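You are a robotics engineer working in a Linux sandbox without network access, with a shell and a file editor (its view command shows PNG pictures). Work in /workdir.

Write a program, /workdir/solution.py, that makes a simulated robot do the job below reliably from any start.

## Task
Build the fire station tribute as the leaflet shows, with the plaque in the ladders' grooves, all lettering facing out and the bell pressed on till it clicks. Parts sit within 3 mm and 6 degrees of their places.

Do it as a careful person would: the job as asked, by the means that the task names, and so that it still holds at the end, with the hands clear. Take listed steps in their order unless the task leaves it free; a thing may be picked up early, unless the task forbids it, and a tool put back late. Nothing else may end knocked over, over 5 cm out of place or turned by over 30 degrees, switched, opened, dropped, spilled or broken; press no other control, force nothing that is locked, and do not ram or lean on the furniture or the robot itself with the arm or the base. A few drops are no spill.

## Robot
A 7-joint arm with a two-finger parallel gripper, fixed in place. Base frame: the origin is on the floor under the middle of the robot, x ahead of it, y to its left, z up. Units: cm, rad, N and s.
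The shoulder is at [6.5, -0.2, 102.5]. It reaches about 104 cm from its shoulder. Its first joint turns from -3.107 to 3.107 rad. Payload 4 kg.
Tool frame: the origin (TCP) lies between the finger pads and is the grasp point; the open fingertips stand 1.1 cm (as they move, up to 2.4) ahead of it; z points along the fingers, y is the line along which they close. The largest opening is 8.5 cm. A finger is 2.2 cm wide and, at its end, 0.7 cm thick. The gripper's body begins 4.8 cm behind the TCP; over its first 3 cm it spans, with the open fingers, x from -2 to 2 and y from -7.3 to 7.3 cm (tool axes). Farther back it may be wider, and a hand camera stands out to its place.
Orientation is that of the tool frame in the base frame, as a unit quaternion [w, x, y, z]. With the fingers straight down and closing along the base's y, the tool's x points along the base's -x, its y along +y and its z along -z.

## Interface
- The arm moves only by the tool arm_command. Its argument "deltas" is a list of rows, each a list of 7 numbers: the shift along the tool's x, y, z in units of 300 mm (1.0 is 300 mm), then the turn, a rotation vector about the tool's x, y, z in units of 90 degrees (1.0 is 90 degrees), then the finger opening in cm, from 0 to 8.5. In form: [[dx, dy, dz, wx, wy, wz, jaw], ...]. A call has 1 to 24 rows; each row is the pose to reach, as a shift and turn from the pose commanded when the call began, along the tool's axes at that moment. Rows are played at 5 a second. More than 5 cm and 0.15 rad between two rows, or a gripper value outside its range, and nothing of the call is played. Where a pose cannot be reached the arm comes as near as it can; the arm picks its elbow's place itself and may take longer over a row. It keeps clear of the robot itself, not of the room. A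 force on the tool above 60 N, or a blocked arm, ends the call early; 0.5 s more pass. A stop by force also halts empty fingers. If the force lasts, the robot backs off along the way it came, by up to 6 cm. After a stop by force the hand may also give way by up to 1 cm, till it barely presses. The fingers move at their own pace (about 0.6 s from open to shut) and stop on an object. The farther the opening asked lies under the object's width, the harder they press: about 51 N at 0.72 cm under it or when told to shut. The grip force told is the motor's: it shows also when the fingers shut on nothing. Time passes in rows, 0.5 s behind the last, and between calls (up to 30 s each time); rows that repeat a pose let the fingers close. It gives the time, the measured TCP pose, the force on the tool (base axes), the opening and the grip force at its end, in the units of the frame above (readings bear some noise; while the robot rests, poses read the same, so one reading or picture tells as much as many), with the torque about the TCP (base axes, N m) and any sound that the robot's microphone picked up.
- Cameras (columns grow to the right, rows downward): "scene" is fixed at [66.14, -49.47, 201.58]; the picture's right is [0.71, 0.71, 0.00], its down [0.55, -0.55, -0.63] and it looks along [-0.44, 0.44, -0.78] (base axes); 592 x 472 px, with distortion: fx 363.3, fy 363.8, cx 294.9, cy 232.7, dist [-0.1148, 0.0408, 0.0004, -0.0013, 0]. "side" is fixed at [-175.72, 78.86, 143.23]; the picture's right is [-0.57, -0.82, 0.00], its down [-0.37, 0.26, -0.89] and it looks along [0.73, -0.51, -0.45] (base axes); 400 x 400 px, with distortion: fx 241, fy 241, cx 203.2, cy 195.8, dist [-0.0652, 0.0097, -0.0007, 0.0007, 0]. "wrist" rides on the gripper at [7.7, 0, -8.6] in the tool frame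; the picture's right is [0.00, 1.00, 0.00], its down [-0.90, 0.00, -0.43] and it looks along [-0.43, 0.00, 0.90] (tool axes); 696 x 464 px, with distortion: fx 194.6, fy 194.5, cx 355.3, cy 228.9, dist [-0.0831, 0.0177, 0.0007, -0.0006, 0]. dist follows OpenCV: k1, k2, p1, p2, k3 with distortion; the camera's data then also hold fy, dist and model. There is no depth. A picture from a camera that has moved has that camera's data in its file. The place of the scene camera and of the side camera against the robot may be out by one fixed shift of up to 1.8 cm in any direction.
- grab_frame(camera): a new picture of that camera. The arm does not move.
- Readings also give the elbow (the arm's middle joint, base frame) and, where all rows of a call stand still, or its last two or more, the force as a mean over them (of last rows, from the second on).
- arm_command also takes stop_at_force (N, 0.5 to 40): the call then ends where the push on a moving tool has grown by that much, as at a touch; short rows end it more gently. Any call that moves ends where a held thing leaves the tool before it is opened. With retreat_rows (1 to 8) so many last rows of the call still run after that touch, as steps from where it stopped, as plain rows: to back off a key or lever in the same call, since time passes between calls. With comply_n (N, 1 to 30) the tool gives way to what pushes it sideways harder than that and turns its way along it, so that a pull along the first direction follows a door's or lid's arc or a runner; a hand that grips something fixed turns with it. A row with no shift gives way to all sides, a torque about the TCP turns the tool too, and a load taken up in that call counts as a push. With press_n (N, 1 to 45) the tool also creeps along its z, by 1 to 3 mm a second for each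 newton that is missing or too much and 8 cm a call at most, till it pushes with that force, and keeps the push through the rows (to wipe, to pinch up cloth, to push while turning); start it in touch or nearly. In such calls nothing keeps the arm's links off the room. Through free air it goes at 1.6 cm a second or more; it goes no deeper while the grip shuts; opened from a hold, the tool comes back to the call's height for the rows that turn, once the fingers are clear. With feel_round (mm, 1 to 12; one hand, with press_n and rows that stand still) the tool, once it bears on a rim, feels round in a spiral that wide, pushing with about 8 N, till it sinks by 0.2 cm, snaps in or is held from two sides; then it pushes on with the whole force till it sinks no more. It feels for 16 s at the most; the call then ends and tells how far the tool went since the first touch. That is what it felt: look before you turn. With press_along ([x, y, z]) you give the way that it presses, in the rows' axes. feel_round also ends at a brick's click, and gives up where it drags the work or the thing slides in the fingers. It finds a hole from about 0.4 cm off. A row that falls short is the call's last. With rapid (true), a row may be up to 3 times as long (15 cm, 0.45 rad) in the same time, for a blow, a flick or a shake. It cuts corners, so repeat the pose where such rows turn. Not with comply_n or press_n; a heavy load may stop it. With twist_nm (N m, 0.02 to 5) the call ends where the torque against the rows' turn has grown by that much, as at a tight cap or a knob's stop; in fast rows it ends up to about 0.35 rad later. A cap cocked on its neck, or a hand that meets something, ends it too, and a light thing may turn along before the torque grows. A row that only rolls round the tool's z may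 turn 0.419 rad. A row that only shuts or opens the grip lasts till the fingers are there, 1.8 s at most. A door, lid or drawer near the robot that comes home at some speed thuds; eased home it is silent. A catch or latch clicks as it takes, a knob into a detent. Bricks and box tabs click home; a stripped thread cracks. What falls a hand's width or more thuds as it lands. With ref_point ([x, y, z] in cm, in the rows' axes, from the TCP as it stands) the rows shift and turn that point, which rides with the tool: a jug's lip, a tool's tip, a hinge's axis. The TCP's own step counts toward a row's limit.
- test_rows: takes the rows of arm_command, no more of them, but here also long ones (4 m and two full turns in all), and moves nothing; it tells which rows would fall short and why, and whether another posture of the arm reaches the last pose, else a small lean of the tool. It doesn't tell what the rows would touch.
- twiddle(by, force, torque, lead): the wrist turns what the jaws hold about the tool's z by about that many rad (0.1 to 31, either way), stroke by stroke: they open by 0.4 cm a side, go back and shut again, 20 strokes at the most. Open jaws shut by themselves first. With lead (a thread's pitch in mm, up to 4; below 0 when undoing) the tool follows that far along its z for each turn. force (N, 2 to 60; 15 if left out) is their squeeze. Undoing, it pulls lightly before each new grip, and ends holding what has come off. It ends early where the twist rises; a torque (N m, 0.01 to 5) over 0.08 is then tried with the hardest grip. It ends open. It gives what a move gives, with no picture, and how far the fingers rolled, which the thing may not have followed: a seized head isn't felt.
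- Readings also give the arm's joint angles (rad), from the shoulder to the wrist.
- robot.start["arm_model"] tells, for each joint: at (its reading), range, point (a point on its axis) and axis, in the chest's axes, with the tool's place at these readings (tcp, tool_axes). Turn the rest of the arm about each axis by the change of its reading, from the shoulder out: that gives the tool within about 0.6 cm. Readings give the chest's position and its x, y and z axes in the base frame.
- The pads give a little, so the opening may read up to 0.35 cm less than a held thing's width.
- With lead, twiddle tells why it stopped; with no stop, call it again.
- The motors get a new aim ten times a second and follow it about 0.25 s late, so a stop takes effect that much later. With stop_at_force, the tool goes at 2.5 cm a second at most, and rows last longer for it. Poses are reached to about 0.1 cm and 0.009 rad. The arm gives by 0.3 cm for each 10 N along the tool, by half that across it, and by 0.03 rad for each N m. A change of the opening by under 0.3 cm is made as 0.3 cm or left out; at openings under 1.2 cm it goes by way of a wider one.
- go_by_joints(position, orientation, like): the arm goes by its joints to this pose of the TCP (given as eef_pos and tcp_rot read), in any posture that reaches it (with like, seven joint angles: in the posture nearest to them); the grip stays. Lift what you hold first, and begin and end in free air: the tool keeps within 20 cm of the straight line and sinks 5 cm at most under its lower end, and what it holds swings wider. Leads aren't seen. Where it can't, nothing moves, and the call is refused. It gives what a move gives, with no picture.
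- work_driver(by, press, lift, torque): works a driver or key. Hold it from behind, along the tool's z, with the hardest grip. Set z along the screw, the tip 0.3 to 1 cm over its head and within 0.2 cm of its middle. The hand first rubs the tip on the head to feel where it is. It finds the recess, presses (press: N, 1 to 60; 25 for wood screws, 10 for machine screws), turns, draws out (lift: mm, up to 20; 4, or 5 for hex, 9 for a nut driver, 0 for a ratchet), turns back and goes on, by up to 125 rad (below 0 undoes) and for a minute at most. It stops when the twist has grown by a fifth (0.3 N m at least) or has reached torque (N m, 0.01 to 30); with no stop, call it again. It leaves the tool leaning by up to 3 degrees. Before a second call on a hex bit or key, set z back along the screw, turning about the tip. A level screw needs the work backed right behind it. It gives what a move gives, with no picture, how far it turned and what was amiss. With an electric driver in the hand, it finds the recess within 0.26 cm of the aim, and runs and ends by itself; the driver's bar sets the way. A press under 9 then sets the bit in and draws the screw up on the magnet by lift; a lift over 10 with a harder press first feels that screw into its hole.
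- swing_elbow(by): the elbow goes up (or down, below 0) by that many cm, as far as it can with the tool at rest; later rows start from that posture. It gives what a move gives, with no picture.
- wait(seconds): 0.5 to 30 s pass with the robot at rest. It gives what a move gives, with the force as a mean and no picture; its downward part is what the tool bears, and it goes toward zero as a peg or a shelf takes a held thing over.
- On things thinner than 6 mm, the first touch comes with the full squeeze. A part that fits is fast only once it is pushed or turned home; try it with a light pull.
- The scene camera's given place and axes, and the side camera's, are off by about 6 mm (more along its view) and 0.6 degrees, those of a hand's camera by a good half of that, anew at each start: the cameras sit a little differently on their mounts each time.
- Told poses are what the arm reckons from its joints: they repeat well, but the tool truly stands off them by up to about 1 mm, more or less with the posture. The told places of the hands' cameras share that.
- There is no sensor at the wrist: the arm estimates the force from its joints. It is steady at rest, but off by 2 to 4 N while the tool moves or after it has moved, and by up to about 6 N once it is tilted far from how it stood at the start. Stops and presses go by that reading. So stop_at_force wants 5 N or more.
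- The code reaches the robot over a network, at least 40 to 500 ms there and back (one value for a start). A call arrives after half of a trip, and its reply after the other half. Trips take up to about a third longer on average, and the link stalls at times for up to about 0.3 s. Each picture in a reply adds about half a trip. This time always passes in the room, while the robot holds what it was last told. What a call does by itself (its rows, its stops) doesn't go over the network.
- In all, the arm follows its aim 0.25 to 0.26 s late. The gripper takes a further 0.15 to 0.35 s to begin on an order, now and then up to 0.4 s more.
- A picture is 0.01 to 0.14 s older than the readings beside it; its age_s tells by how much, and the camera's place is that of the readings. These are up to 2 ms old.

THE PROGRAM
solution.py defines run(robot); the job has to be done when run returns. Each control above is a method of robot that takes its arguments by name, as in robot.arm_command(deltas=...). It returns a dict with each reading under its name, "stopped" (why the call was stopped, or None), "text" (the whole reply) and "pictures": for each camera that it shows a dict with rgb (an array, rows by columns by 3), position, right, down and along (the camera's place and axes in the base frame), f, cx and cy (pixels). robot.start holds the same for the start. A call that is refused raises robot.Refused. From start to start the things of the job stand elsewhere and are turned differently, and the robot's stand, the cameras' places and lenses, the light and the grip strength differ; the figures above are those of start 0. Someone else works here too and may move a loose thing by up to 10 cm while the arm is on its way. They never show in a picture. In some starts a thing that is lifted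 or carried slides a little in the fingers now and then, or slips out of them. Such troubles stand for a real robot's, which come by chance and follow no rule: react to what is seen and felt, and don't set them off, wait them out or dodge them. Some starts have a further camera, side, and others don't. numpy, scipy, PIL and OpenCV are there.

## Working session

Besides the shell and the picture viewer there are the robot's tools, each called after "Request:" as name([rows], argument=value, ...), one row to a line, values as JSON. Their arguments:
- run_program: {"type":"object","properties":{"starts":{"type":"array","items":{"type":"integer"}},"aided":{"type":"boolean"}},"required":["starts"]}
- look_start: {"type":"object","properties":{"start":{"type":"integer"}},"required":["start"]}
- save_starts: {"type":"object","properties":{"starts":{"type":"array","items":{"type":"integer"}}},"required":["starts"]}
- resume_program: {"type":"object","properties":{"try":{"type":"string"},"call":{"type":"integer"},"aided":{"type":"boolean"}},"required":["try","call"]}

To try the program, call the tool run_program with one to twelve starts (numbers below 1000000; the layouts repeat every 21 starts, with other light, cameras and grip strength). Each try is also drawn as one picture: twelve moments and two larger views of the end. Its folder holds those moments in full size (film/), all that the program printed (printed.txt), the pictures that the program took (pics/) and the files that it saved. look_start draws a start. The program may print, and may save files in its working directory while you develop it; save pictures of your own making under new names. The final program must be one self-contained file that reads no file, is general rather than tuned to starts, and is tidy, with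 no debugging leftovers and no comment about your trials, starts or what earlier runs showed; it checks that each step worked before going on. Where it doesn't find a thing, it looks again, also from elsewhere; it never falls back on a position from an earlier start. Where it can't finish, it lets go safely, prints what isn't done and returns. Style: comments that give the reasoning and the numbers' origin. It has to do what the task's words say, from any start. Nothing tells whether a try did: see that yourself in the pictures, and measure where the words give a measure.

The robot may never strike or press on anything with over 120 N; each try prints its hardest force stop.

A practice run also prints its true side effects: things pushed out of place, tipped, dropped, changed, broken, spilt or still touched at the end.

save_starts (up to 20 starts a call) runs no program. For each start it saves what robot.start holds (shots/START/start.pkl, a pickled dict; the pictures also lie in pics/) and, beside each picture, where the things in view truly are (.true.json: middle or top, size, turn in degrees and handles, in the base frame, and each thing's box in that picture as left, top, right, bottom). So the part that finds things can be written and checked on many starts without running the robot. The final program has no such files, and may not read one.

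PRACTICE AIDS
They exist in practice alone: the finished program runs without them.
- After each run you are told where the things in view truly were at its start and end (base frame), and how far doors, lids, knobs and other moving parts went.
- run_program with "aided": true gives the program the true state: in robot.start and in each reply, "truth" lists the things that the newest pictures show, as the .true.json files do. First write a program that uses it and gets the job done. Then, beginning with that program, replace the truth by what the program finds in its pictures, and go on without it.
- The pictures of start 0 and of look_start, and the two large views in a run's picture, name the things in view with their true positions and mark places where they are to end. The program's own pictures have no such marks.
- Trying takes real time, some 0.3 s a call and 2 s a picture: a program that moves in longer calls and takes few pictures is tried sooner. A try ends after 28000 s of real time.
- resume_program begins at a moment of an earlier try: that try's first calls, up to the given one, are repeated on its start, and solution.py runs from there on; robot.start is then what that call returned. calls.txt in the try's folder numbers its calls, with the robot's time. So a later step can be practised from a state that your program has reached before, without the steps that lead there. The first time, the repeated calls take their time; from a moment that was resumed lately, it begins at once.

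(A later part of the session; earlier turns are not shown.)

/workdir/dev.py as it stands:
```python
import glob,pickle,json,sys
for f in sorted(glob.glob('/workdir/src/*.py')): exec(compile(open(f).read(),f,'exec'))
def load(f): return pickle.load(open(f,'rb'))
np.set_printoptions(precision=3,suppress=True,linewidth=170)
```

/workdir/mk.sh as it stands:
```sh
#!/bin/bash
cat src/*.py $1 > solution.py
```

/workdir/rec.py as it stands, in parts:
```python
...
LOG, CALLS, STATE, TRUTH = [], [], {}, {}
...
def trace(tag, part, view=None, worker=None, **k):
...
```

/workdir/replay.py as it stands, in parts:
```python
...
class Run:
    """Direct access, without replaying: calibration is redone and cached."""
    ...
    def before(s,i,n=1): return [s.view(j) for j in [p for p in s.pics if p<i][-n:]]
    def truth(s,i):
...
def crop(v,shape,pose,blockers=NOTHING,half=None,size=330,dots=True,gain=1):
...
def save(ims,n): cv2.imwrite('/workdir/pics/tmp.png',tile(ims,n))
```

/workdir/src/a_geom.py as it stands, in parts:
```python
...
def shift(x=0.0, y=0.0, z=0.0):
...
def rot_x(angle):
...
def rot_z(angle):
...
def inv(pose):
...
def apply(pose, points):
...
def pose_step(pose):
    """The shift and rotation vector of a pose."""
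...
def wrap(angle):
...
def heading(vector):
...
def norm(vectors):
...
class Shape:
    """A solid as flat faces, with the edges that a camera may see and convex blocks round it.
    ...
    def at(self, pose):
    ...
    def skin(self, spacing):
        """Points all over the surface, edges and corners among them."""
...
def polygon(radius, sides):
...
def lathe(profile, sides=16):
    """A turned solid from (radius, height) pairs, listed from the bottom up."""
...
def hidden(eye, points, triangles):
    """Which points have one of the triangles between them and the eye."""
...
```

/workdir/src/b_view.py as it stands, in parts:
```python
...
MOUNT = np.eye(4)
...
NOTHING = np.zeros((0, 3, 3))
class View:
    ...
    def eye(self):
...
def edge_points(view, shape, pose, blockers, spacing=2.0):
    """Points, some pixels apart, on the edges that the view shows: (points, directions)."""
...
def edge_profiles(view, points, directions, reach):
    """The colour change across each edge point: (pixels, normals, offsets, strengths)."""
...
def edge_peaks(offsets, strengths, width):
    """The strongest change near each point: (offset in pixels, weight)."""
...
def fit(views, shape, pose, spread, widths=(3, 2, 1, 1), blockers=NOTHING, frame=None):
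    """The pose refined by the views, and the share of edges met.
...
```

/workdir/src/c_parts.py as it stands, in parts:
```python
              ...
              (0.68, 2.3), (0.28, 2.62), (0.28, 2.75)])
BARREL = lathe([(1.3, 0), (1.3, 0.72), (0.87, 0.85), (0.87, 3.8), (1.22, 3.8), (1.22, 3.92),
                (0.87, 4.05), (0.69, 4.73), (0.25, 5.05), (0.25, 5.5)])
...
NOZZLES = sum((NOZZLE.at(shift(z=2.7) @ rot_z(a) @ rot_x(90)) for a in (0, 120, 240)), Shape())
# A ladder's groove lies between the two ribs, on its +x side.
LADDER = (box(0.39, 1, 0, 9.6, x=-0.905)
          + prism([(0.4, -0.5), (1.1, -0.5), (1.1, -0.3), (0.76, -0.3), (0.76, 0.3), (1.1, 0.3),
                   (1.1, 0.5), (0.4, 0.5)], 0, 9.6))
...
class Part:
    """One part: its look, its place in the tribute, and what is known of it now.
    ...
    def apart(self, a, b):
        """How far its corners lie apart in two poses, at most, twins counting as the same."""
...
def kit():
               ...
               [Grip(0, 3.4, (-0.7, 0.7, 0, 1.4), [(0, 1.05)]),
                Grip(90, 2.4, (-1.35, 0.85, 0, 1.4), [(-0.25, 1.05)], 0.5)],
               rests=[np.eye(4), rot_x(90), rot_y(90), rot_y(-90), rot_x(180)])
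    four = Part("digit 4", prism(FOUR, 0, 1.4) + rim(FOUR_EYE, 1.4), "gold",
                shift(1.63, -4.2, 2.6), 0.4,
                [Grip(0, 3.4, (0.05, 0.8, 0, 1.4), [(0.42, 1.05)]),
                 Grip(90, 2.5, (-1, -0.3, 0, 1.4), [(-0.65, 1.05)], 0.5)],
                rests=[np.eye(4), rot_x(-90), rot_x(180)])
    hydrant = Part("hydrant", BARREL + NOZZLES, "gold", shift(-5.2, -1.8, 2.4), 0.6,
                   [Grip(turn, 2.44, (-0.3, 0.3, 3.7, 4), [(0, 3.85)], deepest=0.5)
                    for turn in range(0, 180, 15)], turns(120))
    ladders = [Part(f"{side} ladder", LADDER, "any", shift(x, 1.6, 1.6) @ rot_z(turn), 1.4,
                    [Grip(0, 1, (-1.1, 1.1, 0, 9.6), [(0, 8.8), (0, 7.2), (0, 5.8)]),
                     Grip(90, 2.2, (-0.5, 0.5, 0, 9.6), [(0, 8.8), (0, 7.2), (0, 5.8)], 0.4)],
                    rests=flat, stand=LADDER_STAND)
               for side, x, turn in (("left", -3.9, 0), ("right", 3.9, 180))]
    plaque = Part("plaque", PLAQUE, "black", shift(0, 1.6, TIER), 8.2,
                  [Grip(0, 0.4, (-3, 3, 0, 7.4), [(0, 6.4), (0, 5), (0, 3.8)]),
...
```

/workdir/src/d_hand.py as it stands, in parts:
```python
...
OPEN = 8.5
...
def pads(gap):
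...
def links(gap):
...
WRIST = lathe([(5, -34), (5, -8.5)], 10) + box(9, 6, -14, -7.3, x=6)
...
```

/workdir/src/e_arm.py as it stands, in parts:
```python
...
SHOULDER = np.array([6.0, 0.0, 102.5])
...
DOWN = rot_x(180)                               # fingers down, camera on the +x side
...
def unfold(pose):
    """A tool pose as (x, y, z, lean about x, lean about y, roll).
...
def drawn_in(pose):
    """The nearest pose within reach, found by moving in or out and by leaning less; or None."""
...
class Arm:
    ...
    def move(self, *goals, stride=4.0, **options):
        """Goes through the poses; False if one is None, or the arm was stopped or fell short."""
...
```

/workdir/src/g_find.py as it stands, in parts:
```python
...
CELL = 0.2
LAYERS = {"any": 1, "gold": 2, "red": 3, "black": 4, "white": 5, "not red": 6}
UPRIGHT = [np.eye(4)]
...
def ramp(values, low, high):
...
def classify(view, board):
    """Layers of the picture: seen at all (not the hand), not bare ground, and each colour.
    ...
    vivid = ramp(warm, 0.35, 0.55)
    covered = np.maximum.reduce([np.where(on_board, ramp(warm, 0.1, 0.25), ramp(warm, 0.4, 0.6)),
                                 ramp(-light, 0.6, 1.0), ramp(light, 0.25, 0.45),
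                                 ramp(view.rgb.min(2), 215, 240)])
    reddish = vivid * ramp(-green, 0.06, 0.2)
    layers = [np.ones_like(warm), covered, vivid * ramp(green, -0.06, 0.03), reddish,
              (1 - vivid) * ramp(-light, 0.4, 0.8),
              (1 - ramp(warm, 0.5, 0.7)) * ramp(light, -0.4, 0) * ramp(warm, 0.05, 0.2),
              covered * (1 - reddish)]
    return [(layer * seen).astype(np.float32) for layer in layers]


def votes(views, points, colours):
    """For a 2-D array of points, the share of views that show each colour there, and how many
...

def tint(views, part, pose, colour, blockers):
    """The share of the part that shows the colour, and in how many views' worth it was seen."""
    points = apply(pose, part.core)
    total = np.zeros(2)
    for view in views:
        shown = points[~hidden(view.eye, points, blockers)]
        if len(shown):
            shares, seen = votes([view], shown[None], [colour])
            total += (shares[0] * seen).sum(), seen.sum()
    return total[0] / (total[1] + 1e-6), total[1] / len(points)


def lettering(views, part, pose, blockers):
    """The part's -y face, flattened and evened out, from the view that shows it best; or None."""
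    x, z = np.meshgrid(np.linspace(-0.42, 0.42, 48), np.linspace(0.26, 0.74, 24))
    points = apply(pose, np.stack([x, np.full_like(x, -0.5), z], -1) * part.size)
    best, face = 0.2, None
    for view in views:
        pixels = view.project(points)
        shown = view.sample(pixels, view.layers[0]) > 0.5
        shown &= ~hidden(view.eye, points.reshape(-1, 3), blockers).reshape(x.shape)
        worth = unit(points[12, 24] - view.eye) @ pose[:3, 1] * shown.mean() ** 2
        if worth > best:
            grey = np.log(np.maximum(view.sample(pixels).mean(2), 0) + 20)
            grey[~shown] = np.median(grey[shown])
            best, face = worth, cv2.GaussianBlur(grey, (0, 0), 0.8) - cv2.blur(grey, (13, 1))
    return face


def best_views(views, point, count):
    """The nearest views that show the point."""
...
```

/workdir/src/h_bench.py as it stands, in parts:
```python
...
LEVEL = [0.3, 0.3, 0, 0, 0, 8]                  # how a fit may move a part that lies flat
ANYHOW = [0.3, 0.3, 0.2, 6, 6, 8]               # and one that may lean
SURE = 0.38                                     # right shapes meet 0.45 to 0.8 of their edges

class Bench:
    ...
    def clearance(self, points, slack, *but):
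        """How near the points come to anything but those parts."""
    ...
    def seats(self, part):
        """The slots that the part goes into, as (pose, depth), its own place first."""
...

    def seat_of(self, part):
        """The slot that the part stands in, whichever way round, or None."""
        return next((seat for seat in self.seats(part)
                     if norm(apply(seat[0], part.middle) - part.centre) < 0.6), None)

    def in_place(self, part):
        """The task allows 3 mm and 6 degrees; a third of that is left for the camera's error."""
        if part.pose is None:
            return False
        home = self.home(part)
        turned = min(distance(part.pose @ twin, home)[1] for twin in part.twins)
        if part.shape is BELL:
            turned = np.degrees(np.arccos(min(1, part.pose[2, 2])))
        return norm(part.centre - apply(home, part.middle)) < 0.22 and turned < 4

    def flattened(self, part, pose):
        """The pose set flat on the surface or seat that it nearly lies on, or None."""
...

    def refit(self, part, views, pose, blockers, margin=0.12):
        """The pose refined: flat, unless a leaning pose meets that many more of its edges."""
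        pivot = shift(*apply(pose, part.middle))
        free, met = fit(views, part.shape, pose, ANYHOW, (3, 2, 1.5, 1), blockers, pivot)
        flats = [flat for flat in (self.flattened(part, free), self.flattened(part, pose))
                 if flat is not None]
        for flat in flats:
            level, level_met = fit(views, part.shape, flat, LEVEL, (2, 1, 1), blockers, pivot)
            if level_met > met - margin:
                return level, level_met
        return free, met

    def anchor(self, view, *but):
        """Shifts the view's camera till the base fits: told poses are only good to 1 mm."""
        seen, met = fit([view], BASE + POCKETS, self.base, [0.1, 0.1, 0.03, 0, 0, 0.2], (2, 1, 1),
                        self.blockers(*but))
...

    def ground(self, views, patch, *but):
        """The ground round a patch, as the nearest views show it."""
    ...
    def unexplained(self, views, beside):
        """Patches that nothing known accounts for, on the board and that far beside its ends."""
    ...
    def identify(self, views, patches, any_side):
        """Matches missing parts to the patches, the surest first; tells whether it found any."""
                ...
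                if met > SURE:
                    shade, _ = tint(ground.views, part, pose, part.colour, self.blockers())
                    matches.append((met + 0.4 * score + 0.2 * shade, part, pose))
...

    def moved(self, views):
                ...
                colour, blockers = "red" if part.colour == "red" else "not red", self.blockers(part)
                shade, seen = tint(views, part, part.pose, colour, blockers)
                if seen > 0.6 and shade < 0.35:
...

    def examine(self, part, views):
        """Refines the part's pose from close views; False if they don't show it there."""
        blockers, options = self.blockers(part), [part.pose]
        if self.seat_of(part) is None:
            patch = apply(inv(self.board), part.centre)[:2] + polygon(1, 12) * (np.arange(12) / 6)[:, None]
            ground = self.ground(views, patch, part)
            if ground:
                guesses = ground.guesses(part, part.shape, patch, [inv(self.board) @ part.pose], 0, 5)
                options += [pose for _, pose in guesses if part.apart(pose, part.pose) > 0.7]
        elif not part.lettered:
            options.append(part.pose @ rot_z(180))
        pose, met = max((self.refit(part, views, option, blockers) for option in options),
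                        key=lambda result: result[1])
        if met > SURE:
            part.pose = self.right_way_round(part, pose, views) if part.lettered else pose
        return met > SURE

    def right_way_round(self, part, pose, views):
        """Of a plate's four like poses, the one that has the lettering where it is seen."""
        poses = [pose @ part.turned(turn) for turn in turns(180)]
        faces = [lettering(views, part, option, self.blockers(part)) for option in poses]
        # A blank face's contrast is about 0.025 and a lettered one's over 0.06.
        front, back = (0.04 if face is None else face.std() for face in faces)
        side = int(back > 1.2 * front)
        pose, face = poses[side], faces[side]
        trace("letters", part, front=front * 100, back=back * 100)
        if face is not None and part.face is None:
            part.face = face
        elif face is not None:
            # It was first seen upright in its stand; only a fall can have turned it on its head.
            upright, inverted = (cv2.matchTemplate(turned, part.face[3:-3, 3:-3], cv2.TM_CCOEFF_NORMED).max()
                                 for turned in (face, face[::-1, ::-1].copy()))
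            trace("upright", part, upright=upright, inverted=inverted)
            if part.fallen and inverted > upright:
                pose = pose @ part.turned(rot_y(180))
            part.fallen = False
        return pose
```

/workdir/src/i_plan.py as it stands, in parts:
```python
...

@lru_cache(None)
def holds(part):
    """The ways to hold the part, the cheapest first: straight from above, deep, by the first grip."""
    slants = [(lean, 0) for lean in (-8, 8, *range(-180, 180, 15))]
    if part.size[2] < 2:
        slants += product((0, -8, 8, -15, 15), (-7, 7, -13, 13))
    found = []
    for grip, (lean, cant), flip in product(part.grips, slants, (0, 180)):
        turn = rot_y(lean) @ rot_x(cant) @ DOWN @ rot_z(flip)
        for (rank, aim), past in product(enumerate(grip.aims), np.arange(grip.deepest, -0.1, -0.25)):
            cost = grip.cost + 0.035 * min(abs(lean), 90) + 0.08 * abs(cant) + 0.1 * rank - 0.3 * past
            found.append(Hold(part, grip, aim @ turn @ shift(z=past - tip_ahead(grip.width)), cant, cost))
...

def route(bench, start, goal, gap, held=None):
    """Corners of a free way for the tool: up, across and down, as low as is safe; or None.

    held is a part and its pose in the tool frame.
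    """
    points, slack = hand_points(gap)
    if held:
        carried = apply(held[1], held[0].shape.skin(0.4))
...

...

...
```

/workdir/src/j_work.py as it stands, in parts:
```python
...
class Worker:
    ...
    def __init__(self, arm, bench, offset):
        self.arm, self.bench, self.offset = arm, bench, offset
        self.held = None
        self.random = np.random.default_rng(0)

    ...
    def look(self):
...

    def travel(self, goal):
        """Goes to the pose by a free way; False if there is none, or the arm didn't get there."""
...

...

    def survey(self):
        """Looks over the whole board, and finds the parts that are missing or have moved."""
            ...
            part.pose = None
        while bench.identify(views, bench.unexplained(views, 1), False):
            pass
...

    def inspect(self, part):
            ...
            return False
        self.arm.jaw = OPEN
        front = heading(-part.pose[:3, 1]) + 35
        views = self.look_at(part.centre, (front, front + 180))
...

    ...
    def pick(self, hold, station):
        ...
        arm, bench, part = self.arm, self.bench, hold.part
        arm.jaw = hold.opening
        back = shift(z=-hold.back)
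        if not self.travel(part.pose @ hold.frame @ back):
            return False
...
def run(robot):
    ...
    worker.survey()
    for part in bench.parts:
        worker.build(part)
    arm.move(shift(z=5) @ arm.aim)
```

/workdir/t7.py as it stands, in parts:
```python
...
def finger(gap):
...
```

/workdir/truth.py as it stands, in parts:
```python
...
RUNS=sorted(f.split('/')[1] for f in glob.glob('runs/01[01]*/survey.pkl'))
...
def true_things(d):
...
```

View /workdir/pics/tmp.png

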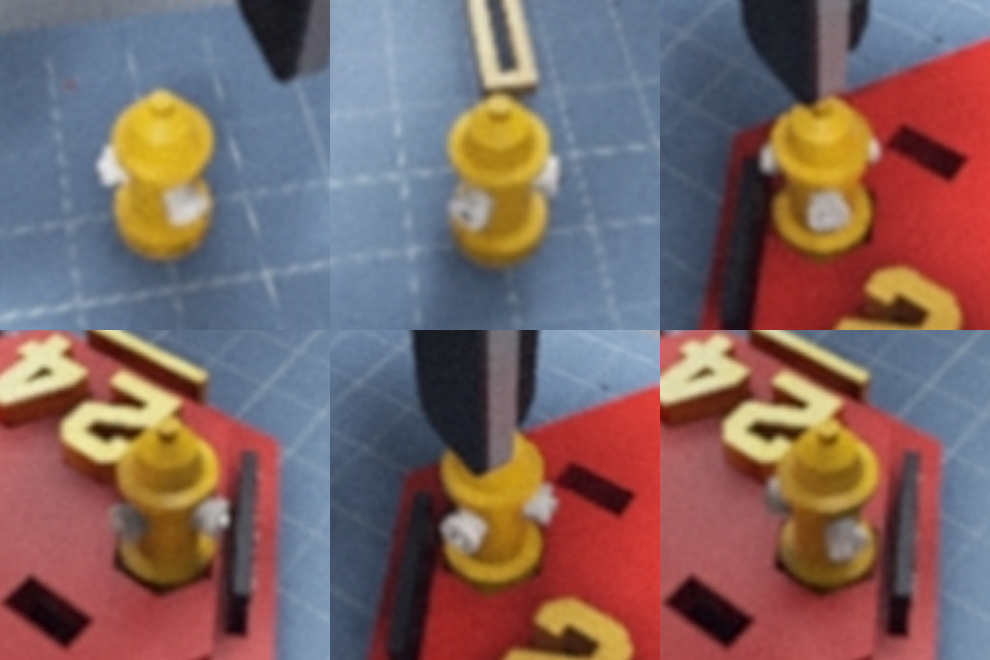

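```bash
cd /workdir && cat > ed.py <<'E'
def sub(f,a,b):
    f='/workdir/src/'+f; s=open(f).read(); assert s.count(a)==1,(f,a,s.count(a)); open(f,'w').write(s.replace(a,b))
def between(f,a,b,new):
    f='/workdir/src/'+f; s=open(f).read(); i=s.index(a); j=s.index(b,i+1) if b else len(s); open(f,'w').write(s[:i]+new+s[j:])
E
python - <<'E'
from ed import *
between('d_hand.py','@lru_cache(None)\ndef hand_points',None,'''@lru_cache(None)
def hand_points(gap, then=None):
    """Points on the hand, and for each how far a thing could reach in between it and the next.

    With a second opening, they cover all that the fingers pass on their way to it.
    """
    gaps = np.linspace(gap, then, 2 + int(abs(then - gap) / 1.5)) if then is not None else [gap]
    skins = [WRIST.skin(1.5), np.concatenate([links(g).skin(0.6) for g in gaps]),
             np.concatenate([pads(g).skin(0.25) for g in gaps])]
    return np.concatenate(skins), np.repeat([0.7, 0.25, 0], [len(skin) for skin in skins])
''')
sub('i_plan.py','''def route(bench, start, goal, gap, held=None):
    """Corners of a free way for the tool: up, across and down, as low as is safe; or None.

    held is a part and its pose in the tool frame.
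    """
    points, slack = hand_points(gap)
''','''def route(bench, start, goal, hand, held=None):
    """Corners of a free way for the tool: up, across and down, as low as is safe; or None.

    hand is what hand_points gives; held is a part and its pose in the tool frame.
    """
    points, slack = hand
''')
between('j_work.py','    def travel(self','    def survey(self','''    def travel(self, goal, jaw=None):
        """Goes to the pose by a free way; False if there is none, or the arm didn't get there.

        The fingers go to a new opening where the way is highest, and so clear of everything.
        """
        arm = self.arm
        gap = round(min(max(arm.gap, 0), OPEN), 1)
        corners = route(self.bench, arm.aim, goal, hand_points(gap, jaw), self.held)
        if corners is None:
            return False
        if jaw is not None and abs(jaw - arm.jaw) > 0.05:
            if len(corners) > 1 and not arm.move(corners.pop(0), stride=3.0):
                return False
            arm.jaw = jaw
        return arm.move(*corners, stride=3.0)

    def look_from(self, eye, yaw):
        """A picture from above that point, as low as is safe, or None."""
        points, slack = hand_points(0.0, OPEN)
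        for height in np.arange(11, 22, 1.5):
            pose = drawn_in(shift(*eye[:2], self.bench.base[2, 3] + height) @ rot_z(yaw)
                            @ shift(-MOUNT[0, 3]) @ DOWN)
            if pose is not None and self.bench.clearance(apply(pose, points), slack) > 1.2:
                return self.look() if self.travel(pose, OPEN) else None
        return None

    def look_at(self, point, sides):
        """Pictures of the point from 11 cm to each of those sides (headings), the nearer first."""
        views, outward = [], heading(point - SHOULDER)
        for side in sorted(wrap(np.array(sides) - outward),
                           key=lambda side: abs(side - unfold(self.arm.aim)[5])):
            # Where the wrist can't face the point, the camera looks past the outside of a finger.
            roll = side if abs(side) < 135 else side - 70 * np.sign(side)
            view = self.look_from(point + apply(rot_z(outward + side), [11, 0, 0]), outward + roll)
            if view is not None:
                views.append(view)
        return views

''')
sub('j_work.py','''        self.arm.jaw = OPEN
        front =''','''        front =''')
sub('j_work.py','''        arm.jaw = hold.opening
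        back = shift(z=-hold.back)
        if not self.travel(part.pose @ hold.frame @ back):''','''        back = shift(z=-hold.back)
        if not self.travel(part.pose @ hold.frame @ back, hold.opening):''')
# tint on any points
between('g_find.py','def tint(','def lettering(','''def tint(views, points, colour, blockers):
    """The share of the points that show the colour, and in how many views' worth they were seen."""
    total = np.zeros(2)
    for view in views:
        shown = points[~hidden(view.eye, points, blockers)]
        if len(shown):
            shares, seen = votes([view], shown[None], [colour])
            total += (shares[0] * seen).sum(), seen.sum()
    return total[0] / (total[1] + 1e-6), total[1] / len(points)


def caps_aligned(views, pose, blockers):
    """The hydrant's pose, turned to where its silver caps are: its edges hardly tell that."""
    blockers = np.r_[blockers, apply(pose, BARREL.triangles)]
    return max((pose @ rot_z(turn) for turn in range(-60, 60, 3)),
               key=lambda option: tint(views, apply(option, CAPS), "grey", blockers)[0])


''')
sub('g_find.py','"not red": 6}','"not red": 6, "grey": 7}')
sub('g_find.py','''              covered * (1 - reddish)]''','''              covered * (1 - reddish), ramp(warm, 0.1, 0.25) * ramp(-warm, -0.9, -0.6)]''')
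sub('c_parts.py','''# A ladder's groove''','''CAPS = np.array([p for p in NOZZLES.skin(0.25) if norm(p[:2]) > 1.1])
# A ladder's groove''')
sub('h_bench.py','tint(ground.views, part, pose, part.colour, self.blockers())','tint(ground.views, apply(pose, part.core), part.colour, self.blockers())')
sub('h_bench.py','tint(views, part, part.pose, colour, blockers)','tint(views, apply(part.pose, part.core), colour, blockers)')
E
cat > q.py <<'E'
from replay import *
R=Run('015'); b=R.bench
for i0 in (209,232,252):
  t=[t for t in R.truth(i0-1) if 'hydrant' in t['name']][0]
  pose=shift(*np.array(t['centre'])+[0.04,.2,-2.75])@rot_z(t['yaw'])@shift(0,.16)@shift(.08)
  V=R.before(i0,2); bl=apply(pose,BARREL.triangles)
  print([round(tint(V,apply(pose@rot_z(a),CAPS),'grey',bl)[0],2) for a in range(-60,60,6)], pose_step(inv(pose)@caps_aligned(V,pose,NOTHING))[5])
  for sp in (LEVEL,ANYHOW):
    p,met=fit(V,BARREL+NOZZLES,pose,sp,(3,2,1.5,1),frame=shift(*apply(pose,[0,0,2.7]))); print(met,pose_step(inv(pose)@p))
for r in RUNS:
  if '11_start10' in r: continue
  d=survey(r)
  k=[k for k in d['close'] if 'hydrant' in k]
  if not k: continue
  V=d['close'][k[0]]; board=d['base']@shift(0,-4)
  for v in V: v.layers=classify(v,board)
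  pose=[p for n,_,p,_ in true_things(d) if 'hydrant' in n][0]; pose[2,3]=d['base'][2,3]
  pose,met=fit(V,BARREL+NOZZLES,pose,LEVEL)
  p,m2=fit(V,BARREL+NOZZLES,pose,ANYHOW)
  print(r,len(V),round(met,2),round(m2,2),pose_step(inv(pose)@p),[round(float(tint(V,apply(pose@rot_z(a),CAPS),'grey',apply(pose,BARREL.triangles))[0]),2) for a in range(-60,60,12)], pose_step(inv(pose)@caps_aligned(V,pose,NOTHING))[5].round())
E
python q.py 2>&1 | sed 's/np.float64//g'
```

```text
[(0.12), (0.11), (0.14), (0.2), (0.31), (0.41), (0.51), (0.6), (0.69), (0.76), (0.81), (0.77), (0.72), (0.67), (0.61), (0.53), (0.42), (0.31), (0.23), (0.15)] 1.3433569951062673e-16
0.4427118060795714 [ 0.03 -0.02  0.   -0.   -0.   -0.1 ]
0.5783148972843853 [ 0.03 -0.04  0.16 -0.16  0.11  0.17]
[(0.01), (0.02), (0.06), (0.1), (0.15), (0.21), (0.3), (0.37), (0.45), (0.53), (0.58), (0.59), (0.56), (0.47), (0.39), (0.31), (0.21), (0.12), (0.06), (0.02)] 6.000000000000002
0.4023841028871687 [-0.16  0.07  0.    0.    0.   -1.41]
0.5484365785020703 [-0.16  0.01  0.19  0.12  0.22  0.13]
[(0.05), (0.08), (0.11), (0.15), (0.23), (0.31), (0.39), (0.5), (0.6), (0.65), (0.68), (0.62), (0.54), (0.45), (0.36), (0.25), (0.16), (0.09), (0.03), (0.03)] -2.9999999999999982
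0.44397057084423697 [-0.01  0.02  0.   -0.   -0.   -1.27]
0.5557409922567124 [-0.05 -0.08  0.16 -0.23 -0.01 -0.52]
010_start2 3 0.54 0.61 [ 0.01  0.    0.1   0.23 -0.24  0.22] [0.26, 0.3, 0.41, 0.56, 0.74, 0.84, 0.69, 0.52, 0.42, 0.3] -0.0
011_start13 3 0.57 0.66 [0.01 0.03 0.13 0.02 0.13 0.29] [0.36, 0.34, 0.46, 0.49, 0.6, 0.75, 0.67, 0.45, 0.3, 0.28] 0.0
011_start15 3 0.58 0.65 [-0.01 -0.    0.11  0.14  0.2  -0.48] [0.29, 0.25, 0.31, 0.47, 0.64, 0.82, 0.63, 0.44, 0.31, 0.29] -0.0
011_start17 3 0.56 0.65 [ 0.01 -0.02  0.13 -0.52 -0.34  1.08] [0.29, 0.38, 0.45, 0.61, 0.72, 0.78, 0.69, 0.48, 0.34, 0.2] 3.0
011_start24 3 0.49 0.6 [-0.02  0.03  0.15  0.14  0.4   0.73] [0.23, 0.34, 0.43, 0.53, 0.65, 0.74, 0.61, 0.47, 0.34, 0.21] 0.0
011_start39 3 0.52 0.64 [-0.01 -0.    0.16  0.12  0.22 -0.54] [0.2, 0.28, 0.4, 0.52, 0.66, 0.79, 0.65, 0.45, 0.28, 0.18] 0.0
011_start5 3 0.58 0.65 [ 0.01  0.02  0.09  0.16 -0.09  0.55] [0.37, 0.41, 0.5, 0.62, 0.69, 0.79, 0.68, 0.52, 0.36, 0.28] 3.0
```

```bash
cd /workdir && cat > q.py <<'E'
from replay import *
sets=[]
for r in RUNS:
  if '11_start10' in r: continue
  d=survey(r)
  k=[k for k in d['close'] if 'hydrant' in k]
  if not k: continue
  V=d['close'][k[0]]
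  pose=[p for n,_,p,_ in true_things(d) if 'hydrant' in n][0]; pose[2,3]=d['base'][2,3]
  pose,met=fit(V,BARREL+NOZZLES,pose,LEVEL); sets.append((V,pose))
  print(r,[ (apply(inv(pose),v.eye)).round(0) for v in V])
def shape(p):
    fr,fh,fc,br,l0,lr,l1,d0r,d0,d1r,d1,kr,k0,k1,nz,n0,n1,nr,n2,n3=p
    B=lathe([(fr,0),(fr,fh),(br,fc),(br,l0),(lr,l0),(lr,l1),(d0r,d0),(d1r,d1),(kr,k0),(kr,k1)])
    N=lathe([(n0,.87),(n0,n1),(nr,n1),(nr,n2),(.13,n3)],8)
    return B+sum((N.at(shift(z=nz)@rot_z(a)@rot_x(90)) for a in (0,120,240)),Shape())
p=np.array([1.3,.72,.85,.87,3.8,1.22,3.92,.87,4.05,.69,4.73,.25,5.05,5.5,2.7,.33,1.1,.45,1.47,1.62])
def score(p):
    sh=shape(p); tot=[]
    for V,pose in sets:
        for v in V:
            pts,d=edge_points(v,sh,pose,NOTHING)
            if not len(pts): continue
            px,n,o,s=edge_profiles(v,apply(pose,pts),d@pose[:3,:3].T,3)
            off,w=edge_peaks(o,s,1); tot.append(np.mean(w*np.exp(-(off/.7)**2)))
    return np.mean(tot)
best=score(p); print(best)
for st in (.12,.06,.04):
  for i in range(len(p)):
    for sg in (1,-1):
      while True:
        q=p.copy(); q[i]+=sg*st
        if i==4: q[6]+=sg*st
        if not(q[1]<q[2] and q[4]<q[6]<q[8]<q[10]<q[12]<q[13]) or abs(q[13]-5.5)>.01: break
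        s=score(q)
        if s>best+2e-4: best,p=s,q
        else: break
  print(round(best,3),p.round(2).tolist(),flush=True)
ims=[]
for V,pose in sets[:3]:
    for v in V[:2]: ims+=[crop(v,shape(p),pose,dots=False,size=330),crop(v,shape(p),pose,size=330)]
save(ims,4)
E
python q.py 2>&1 | sed 's/np.float64//g'
```

```text
010_start2 [array([ 2.,  1., 22.]), array([  5., -10.,  22.]), array([-7.,  7., 22.])]
011_start13 [array([ 0., -2., 21.]), array([-13.,   4.,  21.]), array([ 9.,  9., 21.])]
011_start15 [array([-2.,  0., 21.]), array([ 2., 10., 21.]), array([ -0., -10.,  21.])]
011_start17 [array([ 1., -2., 21.]), array([-13.,   1.,  21.]), array([ 7., 11., 21.])]
011_start24 [array([-2., -1., 21.]), array([-4., 13., 21.]), array([13., -3., 21.])]
011_start39 [array([-1.,  2., 21.]), array([12., -4., 21.]), array([-10., -10.,  21.])]
011_start5 [array([ 1., -2., 21.]), array([-13.,   2.,  21.]), array([ 8., 10., 21.])]
0.5048432002704992
0.592 [1.3, 0.84, 0.97, 0.87, 3.92, 1.22, 4.04, 0.87, 4.05, 0.33, 4.73, 0.25, 4.93, 5.5, 2.82, 0.21, 0.98, 0.45, 1.35, 1.62]
0.592 [1.3, 0.84, 0.97, 0.87, 3.92, 1.22, 4.04, 0.87, 4.05, 0.33, 4.73, 0.25, 4.93, 5.5, 2.82, 0.21, 0.98, 0.45, 1.35, 1.62]
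0.593 [1.3, 0.88, 0.97, 0.87, 3.92, 1.22, 4.04, 0.87, 4.05, 0.33, 4.73, 0.25, 4.93, 5.5, 2.82, 0.21, 0.98, 0.45, 1.35, 1.62]
```

View /workdir/pics/tmp.png

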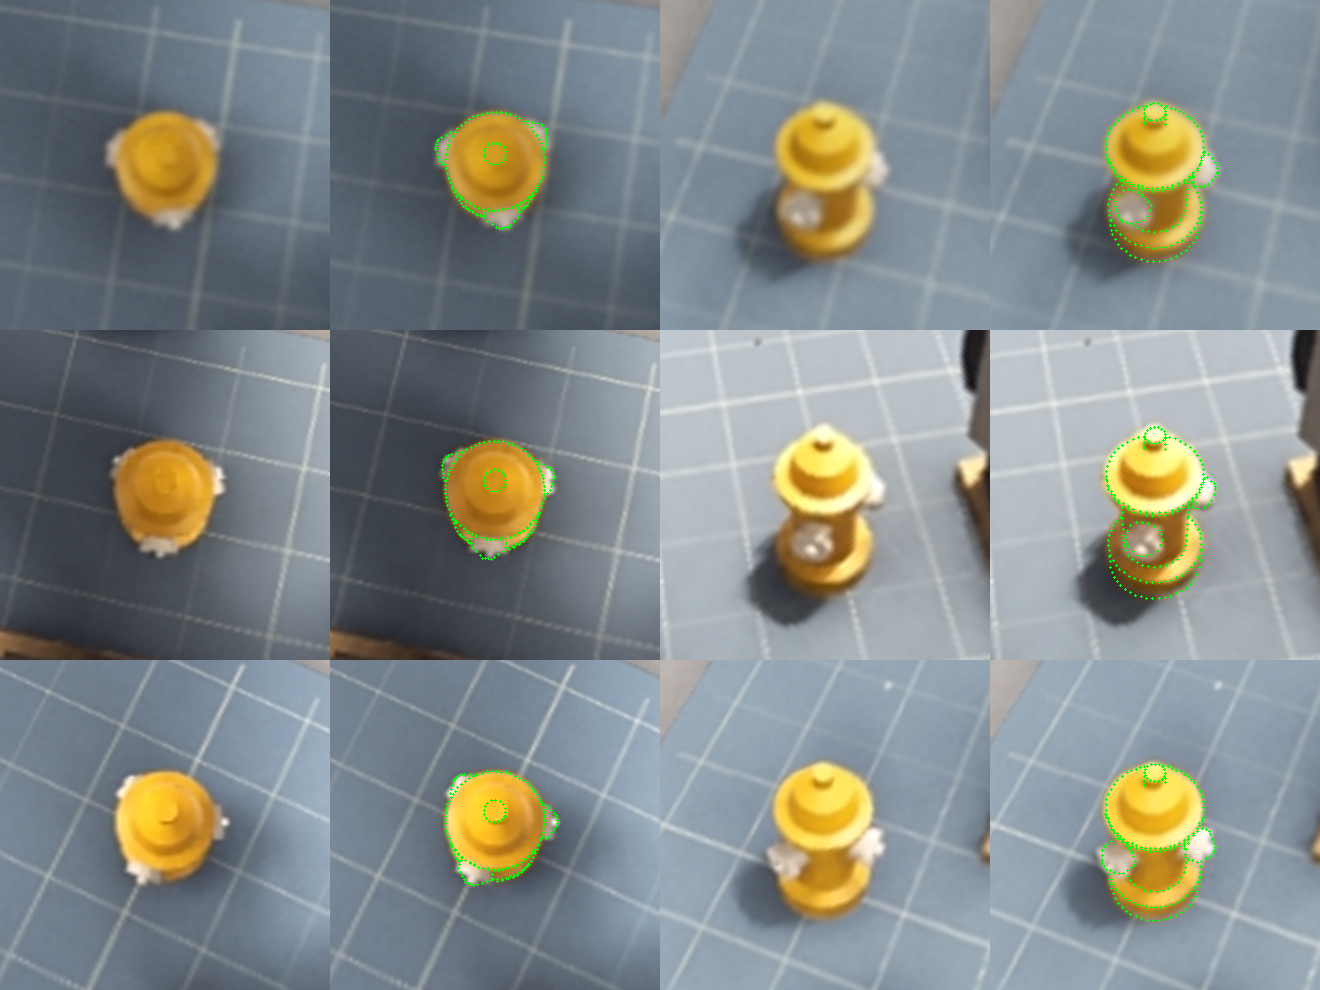

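```bash
cd /workdir && python - <<'E'
from ed import *
between('c_parts.py','BARREL = lathe','CAPS =','''BARREL = lathe([(1.3, 0), (1.3, 0.85), (0.87, 0.97), (0.87, 3.92), (1.22, 3.92), (1.22, 4.04),
                (0.87, 4.15), (0.69, 4.75), (0.25, 5.05), (0.25, 5.5)])
NOZZLE = lathe([(0.3, 0.87), (0.3, 1.02), (0.45, 1.02), (0.45, 1.4), (0.13, 1.62)], 8)
NOZZLES = sum((NOZZLE.at(shift(z=2.82) @ rot_z(a) @ rot_x(90)) for a in (0, 120, 240)), Shape())
HYDRANT = BARREL + NOZZLES
''')
sub('c_parts.py','Part("hydrant", BARREL + NOZZLES,','Part("hydrant", HYDRANT,')
sub('c_parts.py','(-0.3, 0.3, 3.7, 4), [(0, 3.85)]','(-0.3, 0.3, 3.8, 4.1), [(0, 3.95)]')
between('h_bench.py','    def seat_of(','    def in_place(','''    def seat_of(self, part):
        """The slot that the part stands in, whichever way round or up, or None."""
        ends = apply(part.pose, [[0, 0, 0], [0, 0, part.size[2]]])
        return next((seat for seat in self.seats(part) if abs(part.pose[2, 2]) > 0.95
                     and norm(ends - seat[0][:3, 3]).min() < 0.5), None)

''')
between('h_bench.py','    def refit(','    def anchor(','''    def refit(self, part, views, pose, blockers, slotted=False):
        """The pose refined: flat, unless a leaning pose meets clearly more of its edges."""
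        pivot = shift(*apply(pose, [0, 0, 0] if slotted else part.middle))
        free, met = fit(views, part.shape, pose, SLOTTED if slotted else ANYHOW, (3, 2, 1.5, 1),
                        blockers, pivot)
        flats = [flat for flat in (self.flattened(part, free), self.flattened(part, pose))
                 if flat is not None]
        for flat in flats:
            level, level_met = fit(views, part.shape, flat, LEVEL, (2, 1, 1), blockers, pivot)
            if level_met > met - 0.1:
                return level, level_met
        return free, met

''')
sub('h_bench.py','SURE = 0.38','''SLOTTED = [0.15, 0.15, 0.1, 4, 4, 4]            # and one that leans on its foot in a slot
SURE = 0.38''')
between('h_bench.py','    def examine(','    def right_way_round(','''    def examine(self, part, views):
        """Refines the part's pose from close views; False if they don't show it there."""
        blockers, options, seat = self.blockers(part), [part.pose], self.seat_of(part)
        if seat is None:
            spiral = polygon(1, 12) * np.linspace(0, 2, 12)[:, None]
            patch = apply(inv(self.board), part.centre)[:2] + spiral
            ground = self.ground(views, patch, part)
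            if ground:
                guesses = ground.guesses(part, part.shape, patch, [inv(self.board) @ part.pose], 0, 5)
                options += [pose for _, pose in guesses if part.apart(pose, part.pose) > 0.7]
        elif part.size[2] > 6 and part.pose[2, 2] > 0:
            # A slot's play lets a tall part lean by up to 7 degrees, and stay so.
            plumb = seat[0] @ rot_z(180 * (seat[0][:3, 0] @ part.pose[:3, 0] < 0))
            options += [plumb @ rot_x(lean) for lean in (-5, 0, 5)]
        if part.shape is LADDER:
            options += [option @ rot_z(180) for option in options]
        pose, met = max((self.refit(part, views, option, blockers, seat is not None)
                         for option in options), key=lambda result: result[1])
        if part.shape is HYDRANT:
            pose, met = self.refit(part, views, caps_aligned(views, pose, blockers), blockers)
        trace("examine", part, met=met)
        if met > SURE:
            part.pose = self.right_way_round(part, pose, views) if part.lettered else pose
        return met > SURE

    def search_slots(self, part, views):
        """Looks for a missing part in the free slots that take it."""
        for seat, _ in self.seats(part):
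            if all(other.pose is None or norm(other.pose[:3, 3] - seat[:3, 3]) > 1 for other in self.parts):
                part.pose = seat
                near = best_views(views, part.centre, 4)
                if tint(near, apply(seat, part.core), part.colour, self.blockers(part))[0] > 0.3 and self.examine(part, near):
                    return
                part.pose = None

''')
sub('j_work.py','''        while bench.identify(views, bench.unexplained(views, 1), False):''','''        for part in bench.parts:
            if part.pose is None and self.begun:
                bench.search_slots(part, views)
        self.begun = True
        while bench.identify(views, bench.unexplained(views, 1), False):''')
sub('j_work.py','''        self.held = None
        self.random''','''        self.held, self.begun = None, False
        self.random''')
E
cat > q.py <<'E'
from replay import *
R=Run('015'); b=R.bench; STATE['echo']=True
p=b.parts[7]; L=shift(66.74,21.6,b.base[2,3])@rot_z(-45); p.stand_pose=L
for i0 in (280,287,311,318):
    p.pose=L; t=time.time(); print(b.examine(p,R.before(i0,2)),pose_step(inv(L)@p.pose),time.time()-t, [t['tilt'] for t in R.truth(i0-1) if 'ladder' in t['name']])
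E
python q.py; ./mk.sh rec.py
```

```text
   0 right ladder     examine  met=0.54
True [ 0.03 -0.02  0.01  0.   -0.    0.87] 0.4816601276397705 [0, 0]
   0 right ladder     examine  met=0.62
True [ 0.04 -0.03  0.11 -5.33 -0.12  0.25] 0.5174627304077148 [0, 6]
   0 right ladder     examine  met=0.62
True [ 0.04 -0.05  0.11 -5.28 -0.07  0.67] 0.5035595893859863 [0, 6]
   0 right ladder     examine  met=0.56
True [ 0.08 -0.07  0.01  0.   -0.    0.59] 0.49897336959838867 [0, 0]
```

Request:
run_program(starts=[6,0,1], aided=true)

```text
start 6: the program ran to its end; ended at 1253 s after 563 calls; force stops 0; side effects: none; picture: runs/016_start6/film.png
truly, at the start (base frame, cm): black name plate middle [30.3, 52.2, 76.4], turned -45.0 degrees; gold name plate middle [20.4, 42.3, 76.4], turned -45.0 degrees; white name plate middle [25.3, 47.2, 76.4], turned -45.0 degrees; gold number two block middle [19.2, 54.1, 75.6], turned -128.0 degrees; gold number four block middle [32.9, 45.2, 75.6], turned -144.0 degrees; grooved model ladder middle [61.4, 26.7, 79.7], turned -45.0 degrees; grooved model ladder middle [66.7, 21.4, 79.7], turned -45.0 degrees; finished plaque middle [57.8, 17.5, 78.6], turned -45.0 degrees; red top beam middle [52.4, 9.3, 75.9], turned -105.0 degrees; yellow model hydrant middle [15.8, 48.6, 77.6], turned -177.0 degrees; gold model bell middle [62.4, 11.2, 76.3], turned 57.0 degrees
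truly, at the end (base frame, cm): black name plate middle [38.0, 37.3, 76.9], turned -106.0 degrees; gold name plate middle [39.9, 29.8, 76.9], turned -46.0 degrees; white name plate middle [47.3, 27.6, 76.9], turned 14.0 degrees; gold number two block middle [41.2, 33.4, 78.2], turned -46.0 degrees; gold number four block middle [43.5, 31.1, 78.2], turned -46.0 degrees; grooved model ladder middle [43.8, 39.1, 81.3], turned -45.0 degrees; grooved model ladder middle [49.2, 33.5, 81.3], turned 135.0 degrees; finished plaque middle [46.4, 36.3, 81.6], turned -46.0 degrees; red top beam middle [46.5, 36.3, 86.5], turned -45.0 degrees; yellow model hydrant middle [40.6, 37.7, 80.0], turned 77.0 degrees; gold model bell middle [62.4, 11.2, 76.3], turned 57.0 degrees; large red hexagon base middle [45.3, 35.2, 76.4], turned -46.0 degrees; blue project board middle [42.6, 32.7, 75.1], turned -45.0 degrees; leaflet middle [67.5, 50.4, 87.3], turned -49.0 degrees
Stuck("the beam didn't go into its place")
cpu 65

start 0: the program ran to its end; ended at 730 s after 371 calls; force stops 0; side effects: none; picture: runs/016_start0/film.png
truly, at the start (base frame, cm): black name plate middle [33.8, 62.8, 76.4], turned -45.0 degrees; gold name plate middle [23.9, 52.9, 76.4], turned -45.0 degrees; white name plate middle [28.8, 57.8, 76.4], turned -45.0 degrees; gold number two block middle [15.5, 53.2, 75.6], turned -93.0 degrees; gold number four block middle [62.8, 21.1, 75.6], turned 107.0 degrees; grooved model ladder middle [64.9, 37.3, 79.7], turned -45.0 degrees; grooved model ladder middle [70.2, 32.0, 79.7], turned -45.0 degrees; finished plaque middle [61.4, 28.2, 78.6], turned -45.0 degrees; red top beam middle [52.3, 16.1, 75.9], turned -50.0 degrees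; yellow model hydrant middle [34.3, 67.1, 77.6], turned 33.0 degrees; gold model bell middle [35.3, 38.7, 76.3], turned 127.0 degrees; blue project board middle [46.2, 43.4, 75.1], turned -45.0 degrees; large red hexagon base middle [49.0, 46.2, 76.4], turned -45.0 degrees
truly, at the end (base frame, cm): black name plate middle [41.7, 48.1, 76.9], turned -105.0 degrees; gold name plate middle [43.6, 40.8, 76.9], turned -45.0 degrees; white name plate middle [50.9, 38.9, 76.9], turned 15.0 degrees; gold number two block middle [44.9, 44.4, 78.2], turned -45.0 degrees; gold number four block middle [47.2, 42.1, 78.2], turned -45.0 degrees; grooved model ladder middle [47.3, 50.1, 81.3], turned -45.0 degrees; grooved model ladder middle [52.9, 44.6, 81.3], turned 135.0 degrees; finished plaque middle [50.2, 47.3, 81.6], turned -45.0 degrees; red top beam middle [50.1, 47.4, 86.5], turned -44.0 degrees; yellow model hydrant middle [43.9, 48.5, 80.0], turned -46.0 degrees; gold model bell middle [50.1, 47.4, 88.3], turned 157.0 degrees; blue project board middle [46.2, 43.4, 75.1], turned -45.0 degrees; large red hexagon base middle [49.0, 46.2, 76.4], turned -45.0 degrees; leaflet middle [63.3, 69.3, 87.3], turned -49.0 degrees
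cpu 49

start 1: the program ran to its end; ended at 318 s after 137 calls; force stops 0; side effects: none; picture: runs/016_start1/film.png
truly, at the start (base frame, cm): black name plate middle [30.3, 59.3, 76.4], turned -45.0 degrees; gold name plate middle [20.4, 49.4, 76.4], turned -45.0 degrees; white name plate middle [25.3, 54.3, 76.4], turned -45.0 degrees; gold number two block middle [21.1, 38.5, 75.6], turned -108.0 degrees; gold number four block middle [56.6, 16.0, 75.6], turned 31.0 degrees; grooved model ladder middle [61.4, 33.8, 79.7], turned -45.0 degrees; grooved model ladder middle [66.7, 28.5, 79.7], turned -45.0 degrees; finished plaque middle [57.8, 24.6, 78.6], turned -45.0 degrees; red top beam middle [38.6, 21.5, 75.9], turned 118.0 degrees; yellow model hydrant middle [27.9, 67.4, 77.6], turned -115.0 degrees; gold model bell middle [68.6, 24.0, 76.3], turned 28.0 degrees
truly, at the end (base frame, cm): black name plate middle [38.2, 44.6, 76.9], turned -105.0 degrees; gold name plate middle [40.1, 37.3, 76.9], turned -45.0 degrees; gold number two block middle [33.8, 40.7, 75.6], turned -9.0 degrees; finished plaque middle [57.8, 24.6, 78.6], turned -45.0 degrees; red top beam middle [38.6, 21.5, 75.9], turned 118.0 degrees; yellow model hydrant middle [27.9, 67.4, 77.6], turned -115.0 degrees; blue project board middle [42.6, 39.8, 75.1], turned -45.0 degrees; large red hexagon base middle [45.5, 42.6, 76.4], turned -45.0 degrees; leaflet middle [65.0, 62.1, 87.3], turned -52.0 degrees
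Stuck('found no way to carry the digit 2')
cpu 27
```

```bash
cd /workdir && echo 0; sed -n '/left ladder/,$p' runs/016_start0/log.txt | cut -c1-170 | grep -v -e ' grip ' -e before ; echo 1; sed -n '/digit 2/,$p' runs/016_start1/log.txt | cut -c1-170 | head -12
```

```text
0
 239 left ladder      examine  met=0.59
 239 left ladder      seen     err[ 0.07  0.04 -0.09] yaw2 tilt0 off=[21.42  3.37 -1.6   0.01 -0.01  1.96]
 246 left ladder      gripped  err[ 0.07  0.02 -0.19] yaw0 tilt0 
 249 left ladder      hover    err[ 0.02  0.   -0.12] yaw-0 tilt0 shifted=[-0.03 -0.02  0.01  0.    0.   -0.04]
 253 left ladder      lower    height=-0.07 force=[0.5 0.  2.3] stopped=None off=[ 0.01  0.05 -0.07 -0.01 -0.01 -0.23]
 260 left ladder      examine  met=0.42
 260 left ladder      seen     err[ 0.08  0.06 -0.09] yaw1 tilt0 off=[-0.01  0.09  0.    0.01 -0.01  0.81]
 265 right ladder     examine  met=0.63
 265 right ladder     seen     err[ 0.06  0.05 -0.09] yaw0 tilt0 off=[ -21.1    -3.37   -1.6    -0.01   -0.03 -179.55]
 272 right ladder     gripped  err[ 0.07  0.07 -0.06] yaw0 tilt0 
 276 right ladder     hover    err[ 0.03  0.06 -0.03] yaw-0 tilt0 shifted=[ 0.04  0.03  0.   -0.   -0.   -0.07]
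 279 right ladder     lower    height=0.01 force=[0.8 1.2 3.2] stopped=None off=[ 0.06 -0.04  0.01 -0.16  0.06 -0.12]
 286 right ladder     examine  met=0.54
 286 right ladder     seen     err[ 0.15  0.04 -0.09] yaw1 tilt0 off=[ 0.04 -0.05  0.   -0.01  0.01  0.62]
 291 plaque           examine  met=0.63
 291 plaque           letters  front=17.81 back=1.12
 291 plaque           seen     err[-0.01 -0.02 -0.09] yaw-0 tilt0 off=[21.47 -5.64 -3.    0.01 -0.01 -0.39]
 298 plaque           gripped  err[ 0.03  0.06 -0.2 ] yaw-0 tilt0 
 301 plaque           hover    err[ 0.01  0.08 -0.23] yaw-0 tilt0 shifted=[-0.04 -0.02  0.    0.    0.   -0.08]
 306 plaque           lower    height=-0.07 force=[0.6 0.9 1.8] stopped=None off=[ 0.03  0.06 -0.07  0.23  0.01  0.01]
 313 plaque           examine  met=0.42
 313 plaque           letters  front=21.23 back=1.15
 313 plaque           upright  upright=0.92 inverted=0.29
 313 plaque           seen     err[ 0.06  0.12 -0.09] yaw-0 tilt0 off=[-0.01  0.11  0.    0.01 -0.01 -0.18]
 318 beam             examine  met=0.76
 318 beam             seen     err[ 0.08  0.06 -0.09] yaw-0 tilt0 off=[ 23.58 -20.51 -10.6    0.01  -0.01  -5.14]
 325 beam             gripped  err[ 0.09  0.08 -0.08] yaw-0 tilt0 
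 328 beam             hover    err[ 0.07  0.04 -0.03] yaw0 tilt0 shifted=[-0.   -0.01  0.01  0.    0.   -0.09]
 331 beam             lower    height=0.01 force=[0.7 0.6 2.6] stopped=None off=[-0.01 -0.01  0.01 -0.07 -0.05  0.22]
 338 beam             examine  met=0.56
 338 beam             seen     err[ 0.09  0.05 -0.09] yaw0 tilt0 off=[-0.01  0.02  0.    0.01 -0.01  0.21]
 343 bell             examine  met=0.53
 343 bell             seen     err[ 0.03  0.04 -0.11] yaw159 tilt0 off=[ -4.44 -16.58 -12.     0.02  -0.01 -29.18]
 351 bell             gripped  err[ 0.12  0.07 -0.11] yaw159 tilt0 
 354 bell             hover    err[ 0.11  0.04 -0.1 ] yaw159 tilt0 shifted=[ 0.   -0.   -0.    0.    0.   -0.05]
 356 bell             lower    height=0.14 force=[1.3 0.9 1.4] stopped=stopped in row 5: the force on the tool changed by as much as was asked; the commanded pose now lie
 357 bell             press    force=[1.2 0.8 3.7] heard= off=[ 0.03  0.01  0.   -0.06  0.1  -0.  ]
 358 bell             press    force=[0.8 1.4 6.9] heard= off=[ 0.04  0.    0.02 -0.11  0.2   0.  ]
 359 bell             press    force=[0.6 1.4 9.5] heard= off=[ 0.04 -0.    0.02 -0.17  0.3   0.  ]
 360 bell             press    force=[ 0.9  1.2 13.4] heard= off=[ 0.01 -0.02  0.04 -0.13  0.45  0.  ]
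 361 bell             press    force=[ 0.6  1.4 16. ] heard= off=[ 0.06  0.    0.05 -0.09  0.61  0.1 ]
 362 bell             press    force=[ 1.1  1.4 18.6] heard= off=[ 0.03 -0.01  0.08 -0.2   0.81  0.1 ]
 363                  event    heard=snap stopped=None
 363 bell             press    force=[ 0.7  1.1 21.5] heard=snap off=[ 0.05  0.05  0.18 -0.1   0.87  0.1 ]
 371 bell             examine  met=0.43
 371 bell             seen     err[ 0.13  0.03 -0.11] yaw165 tilt0 off=[-0.04  0.09  0.    0.01 -0.01  7.12]
1
 129 digit 2          examine  met=0.75
 129 digit 2          seen     err[-0.09 -0.07 -0.03] yaw-0 tilt0 off=[-12.67 -15.99  -2.6    0.01   0.   -63.3 ]
 132 digit 2          before   err[-0.05 -0.02 -0.03] yaw0 tilt0 met=0.56
 135 digit 2          grip     gap=3.41 width=3.4
 136 digit 2          gripped  err[-0.1  -0.04 -0.01] yaw0 tilt0 
 138                  event    heard=None stopped=stopped in row 12: the held thing left the tool; the commanded pose is now the measured one
Traceback (most recent call last):
  File "solution.py", line 1771, in run
    real_run(Recorder(robot))
    ~~~~~~~~^^^^^^^^^^^^^^^^^
  File "solution.py", line 1706, in run
    worker.build(part)
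```

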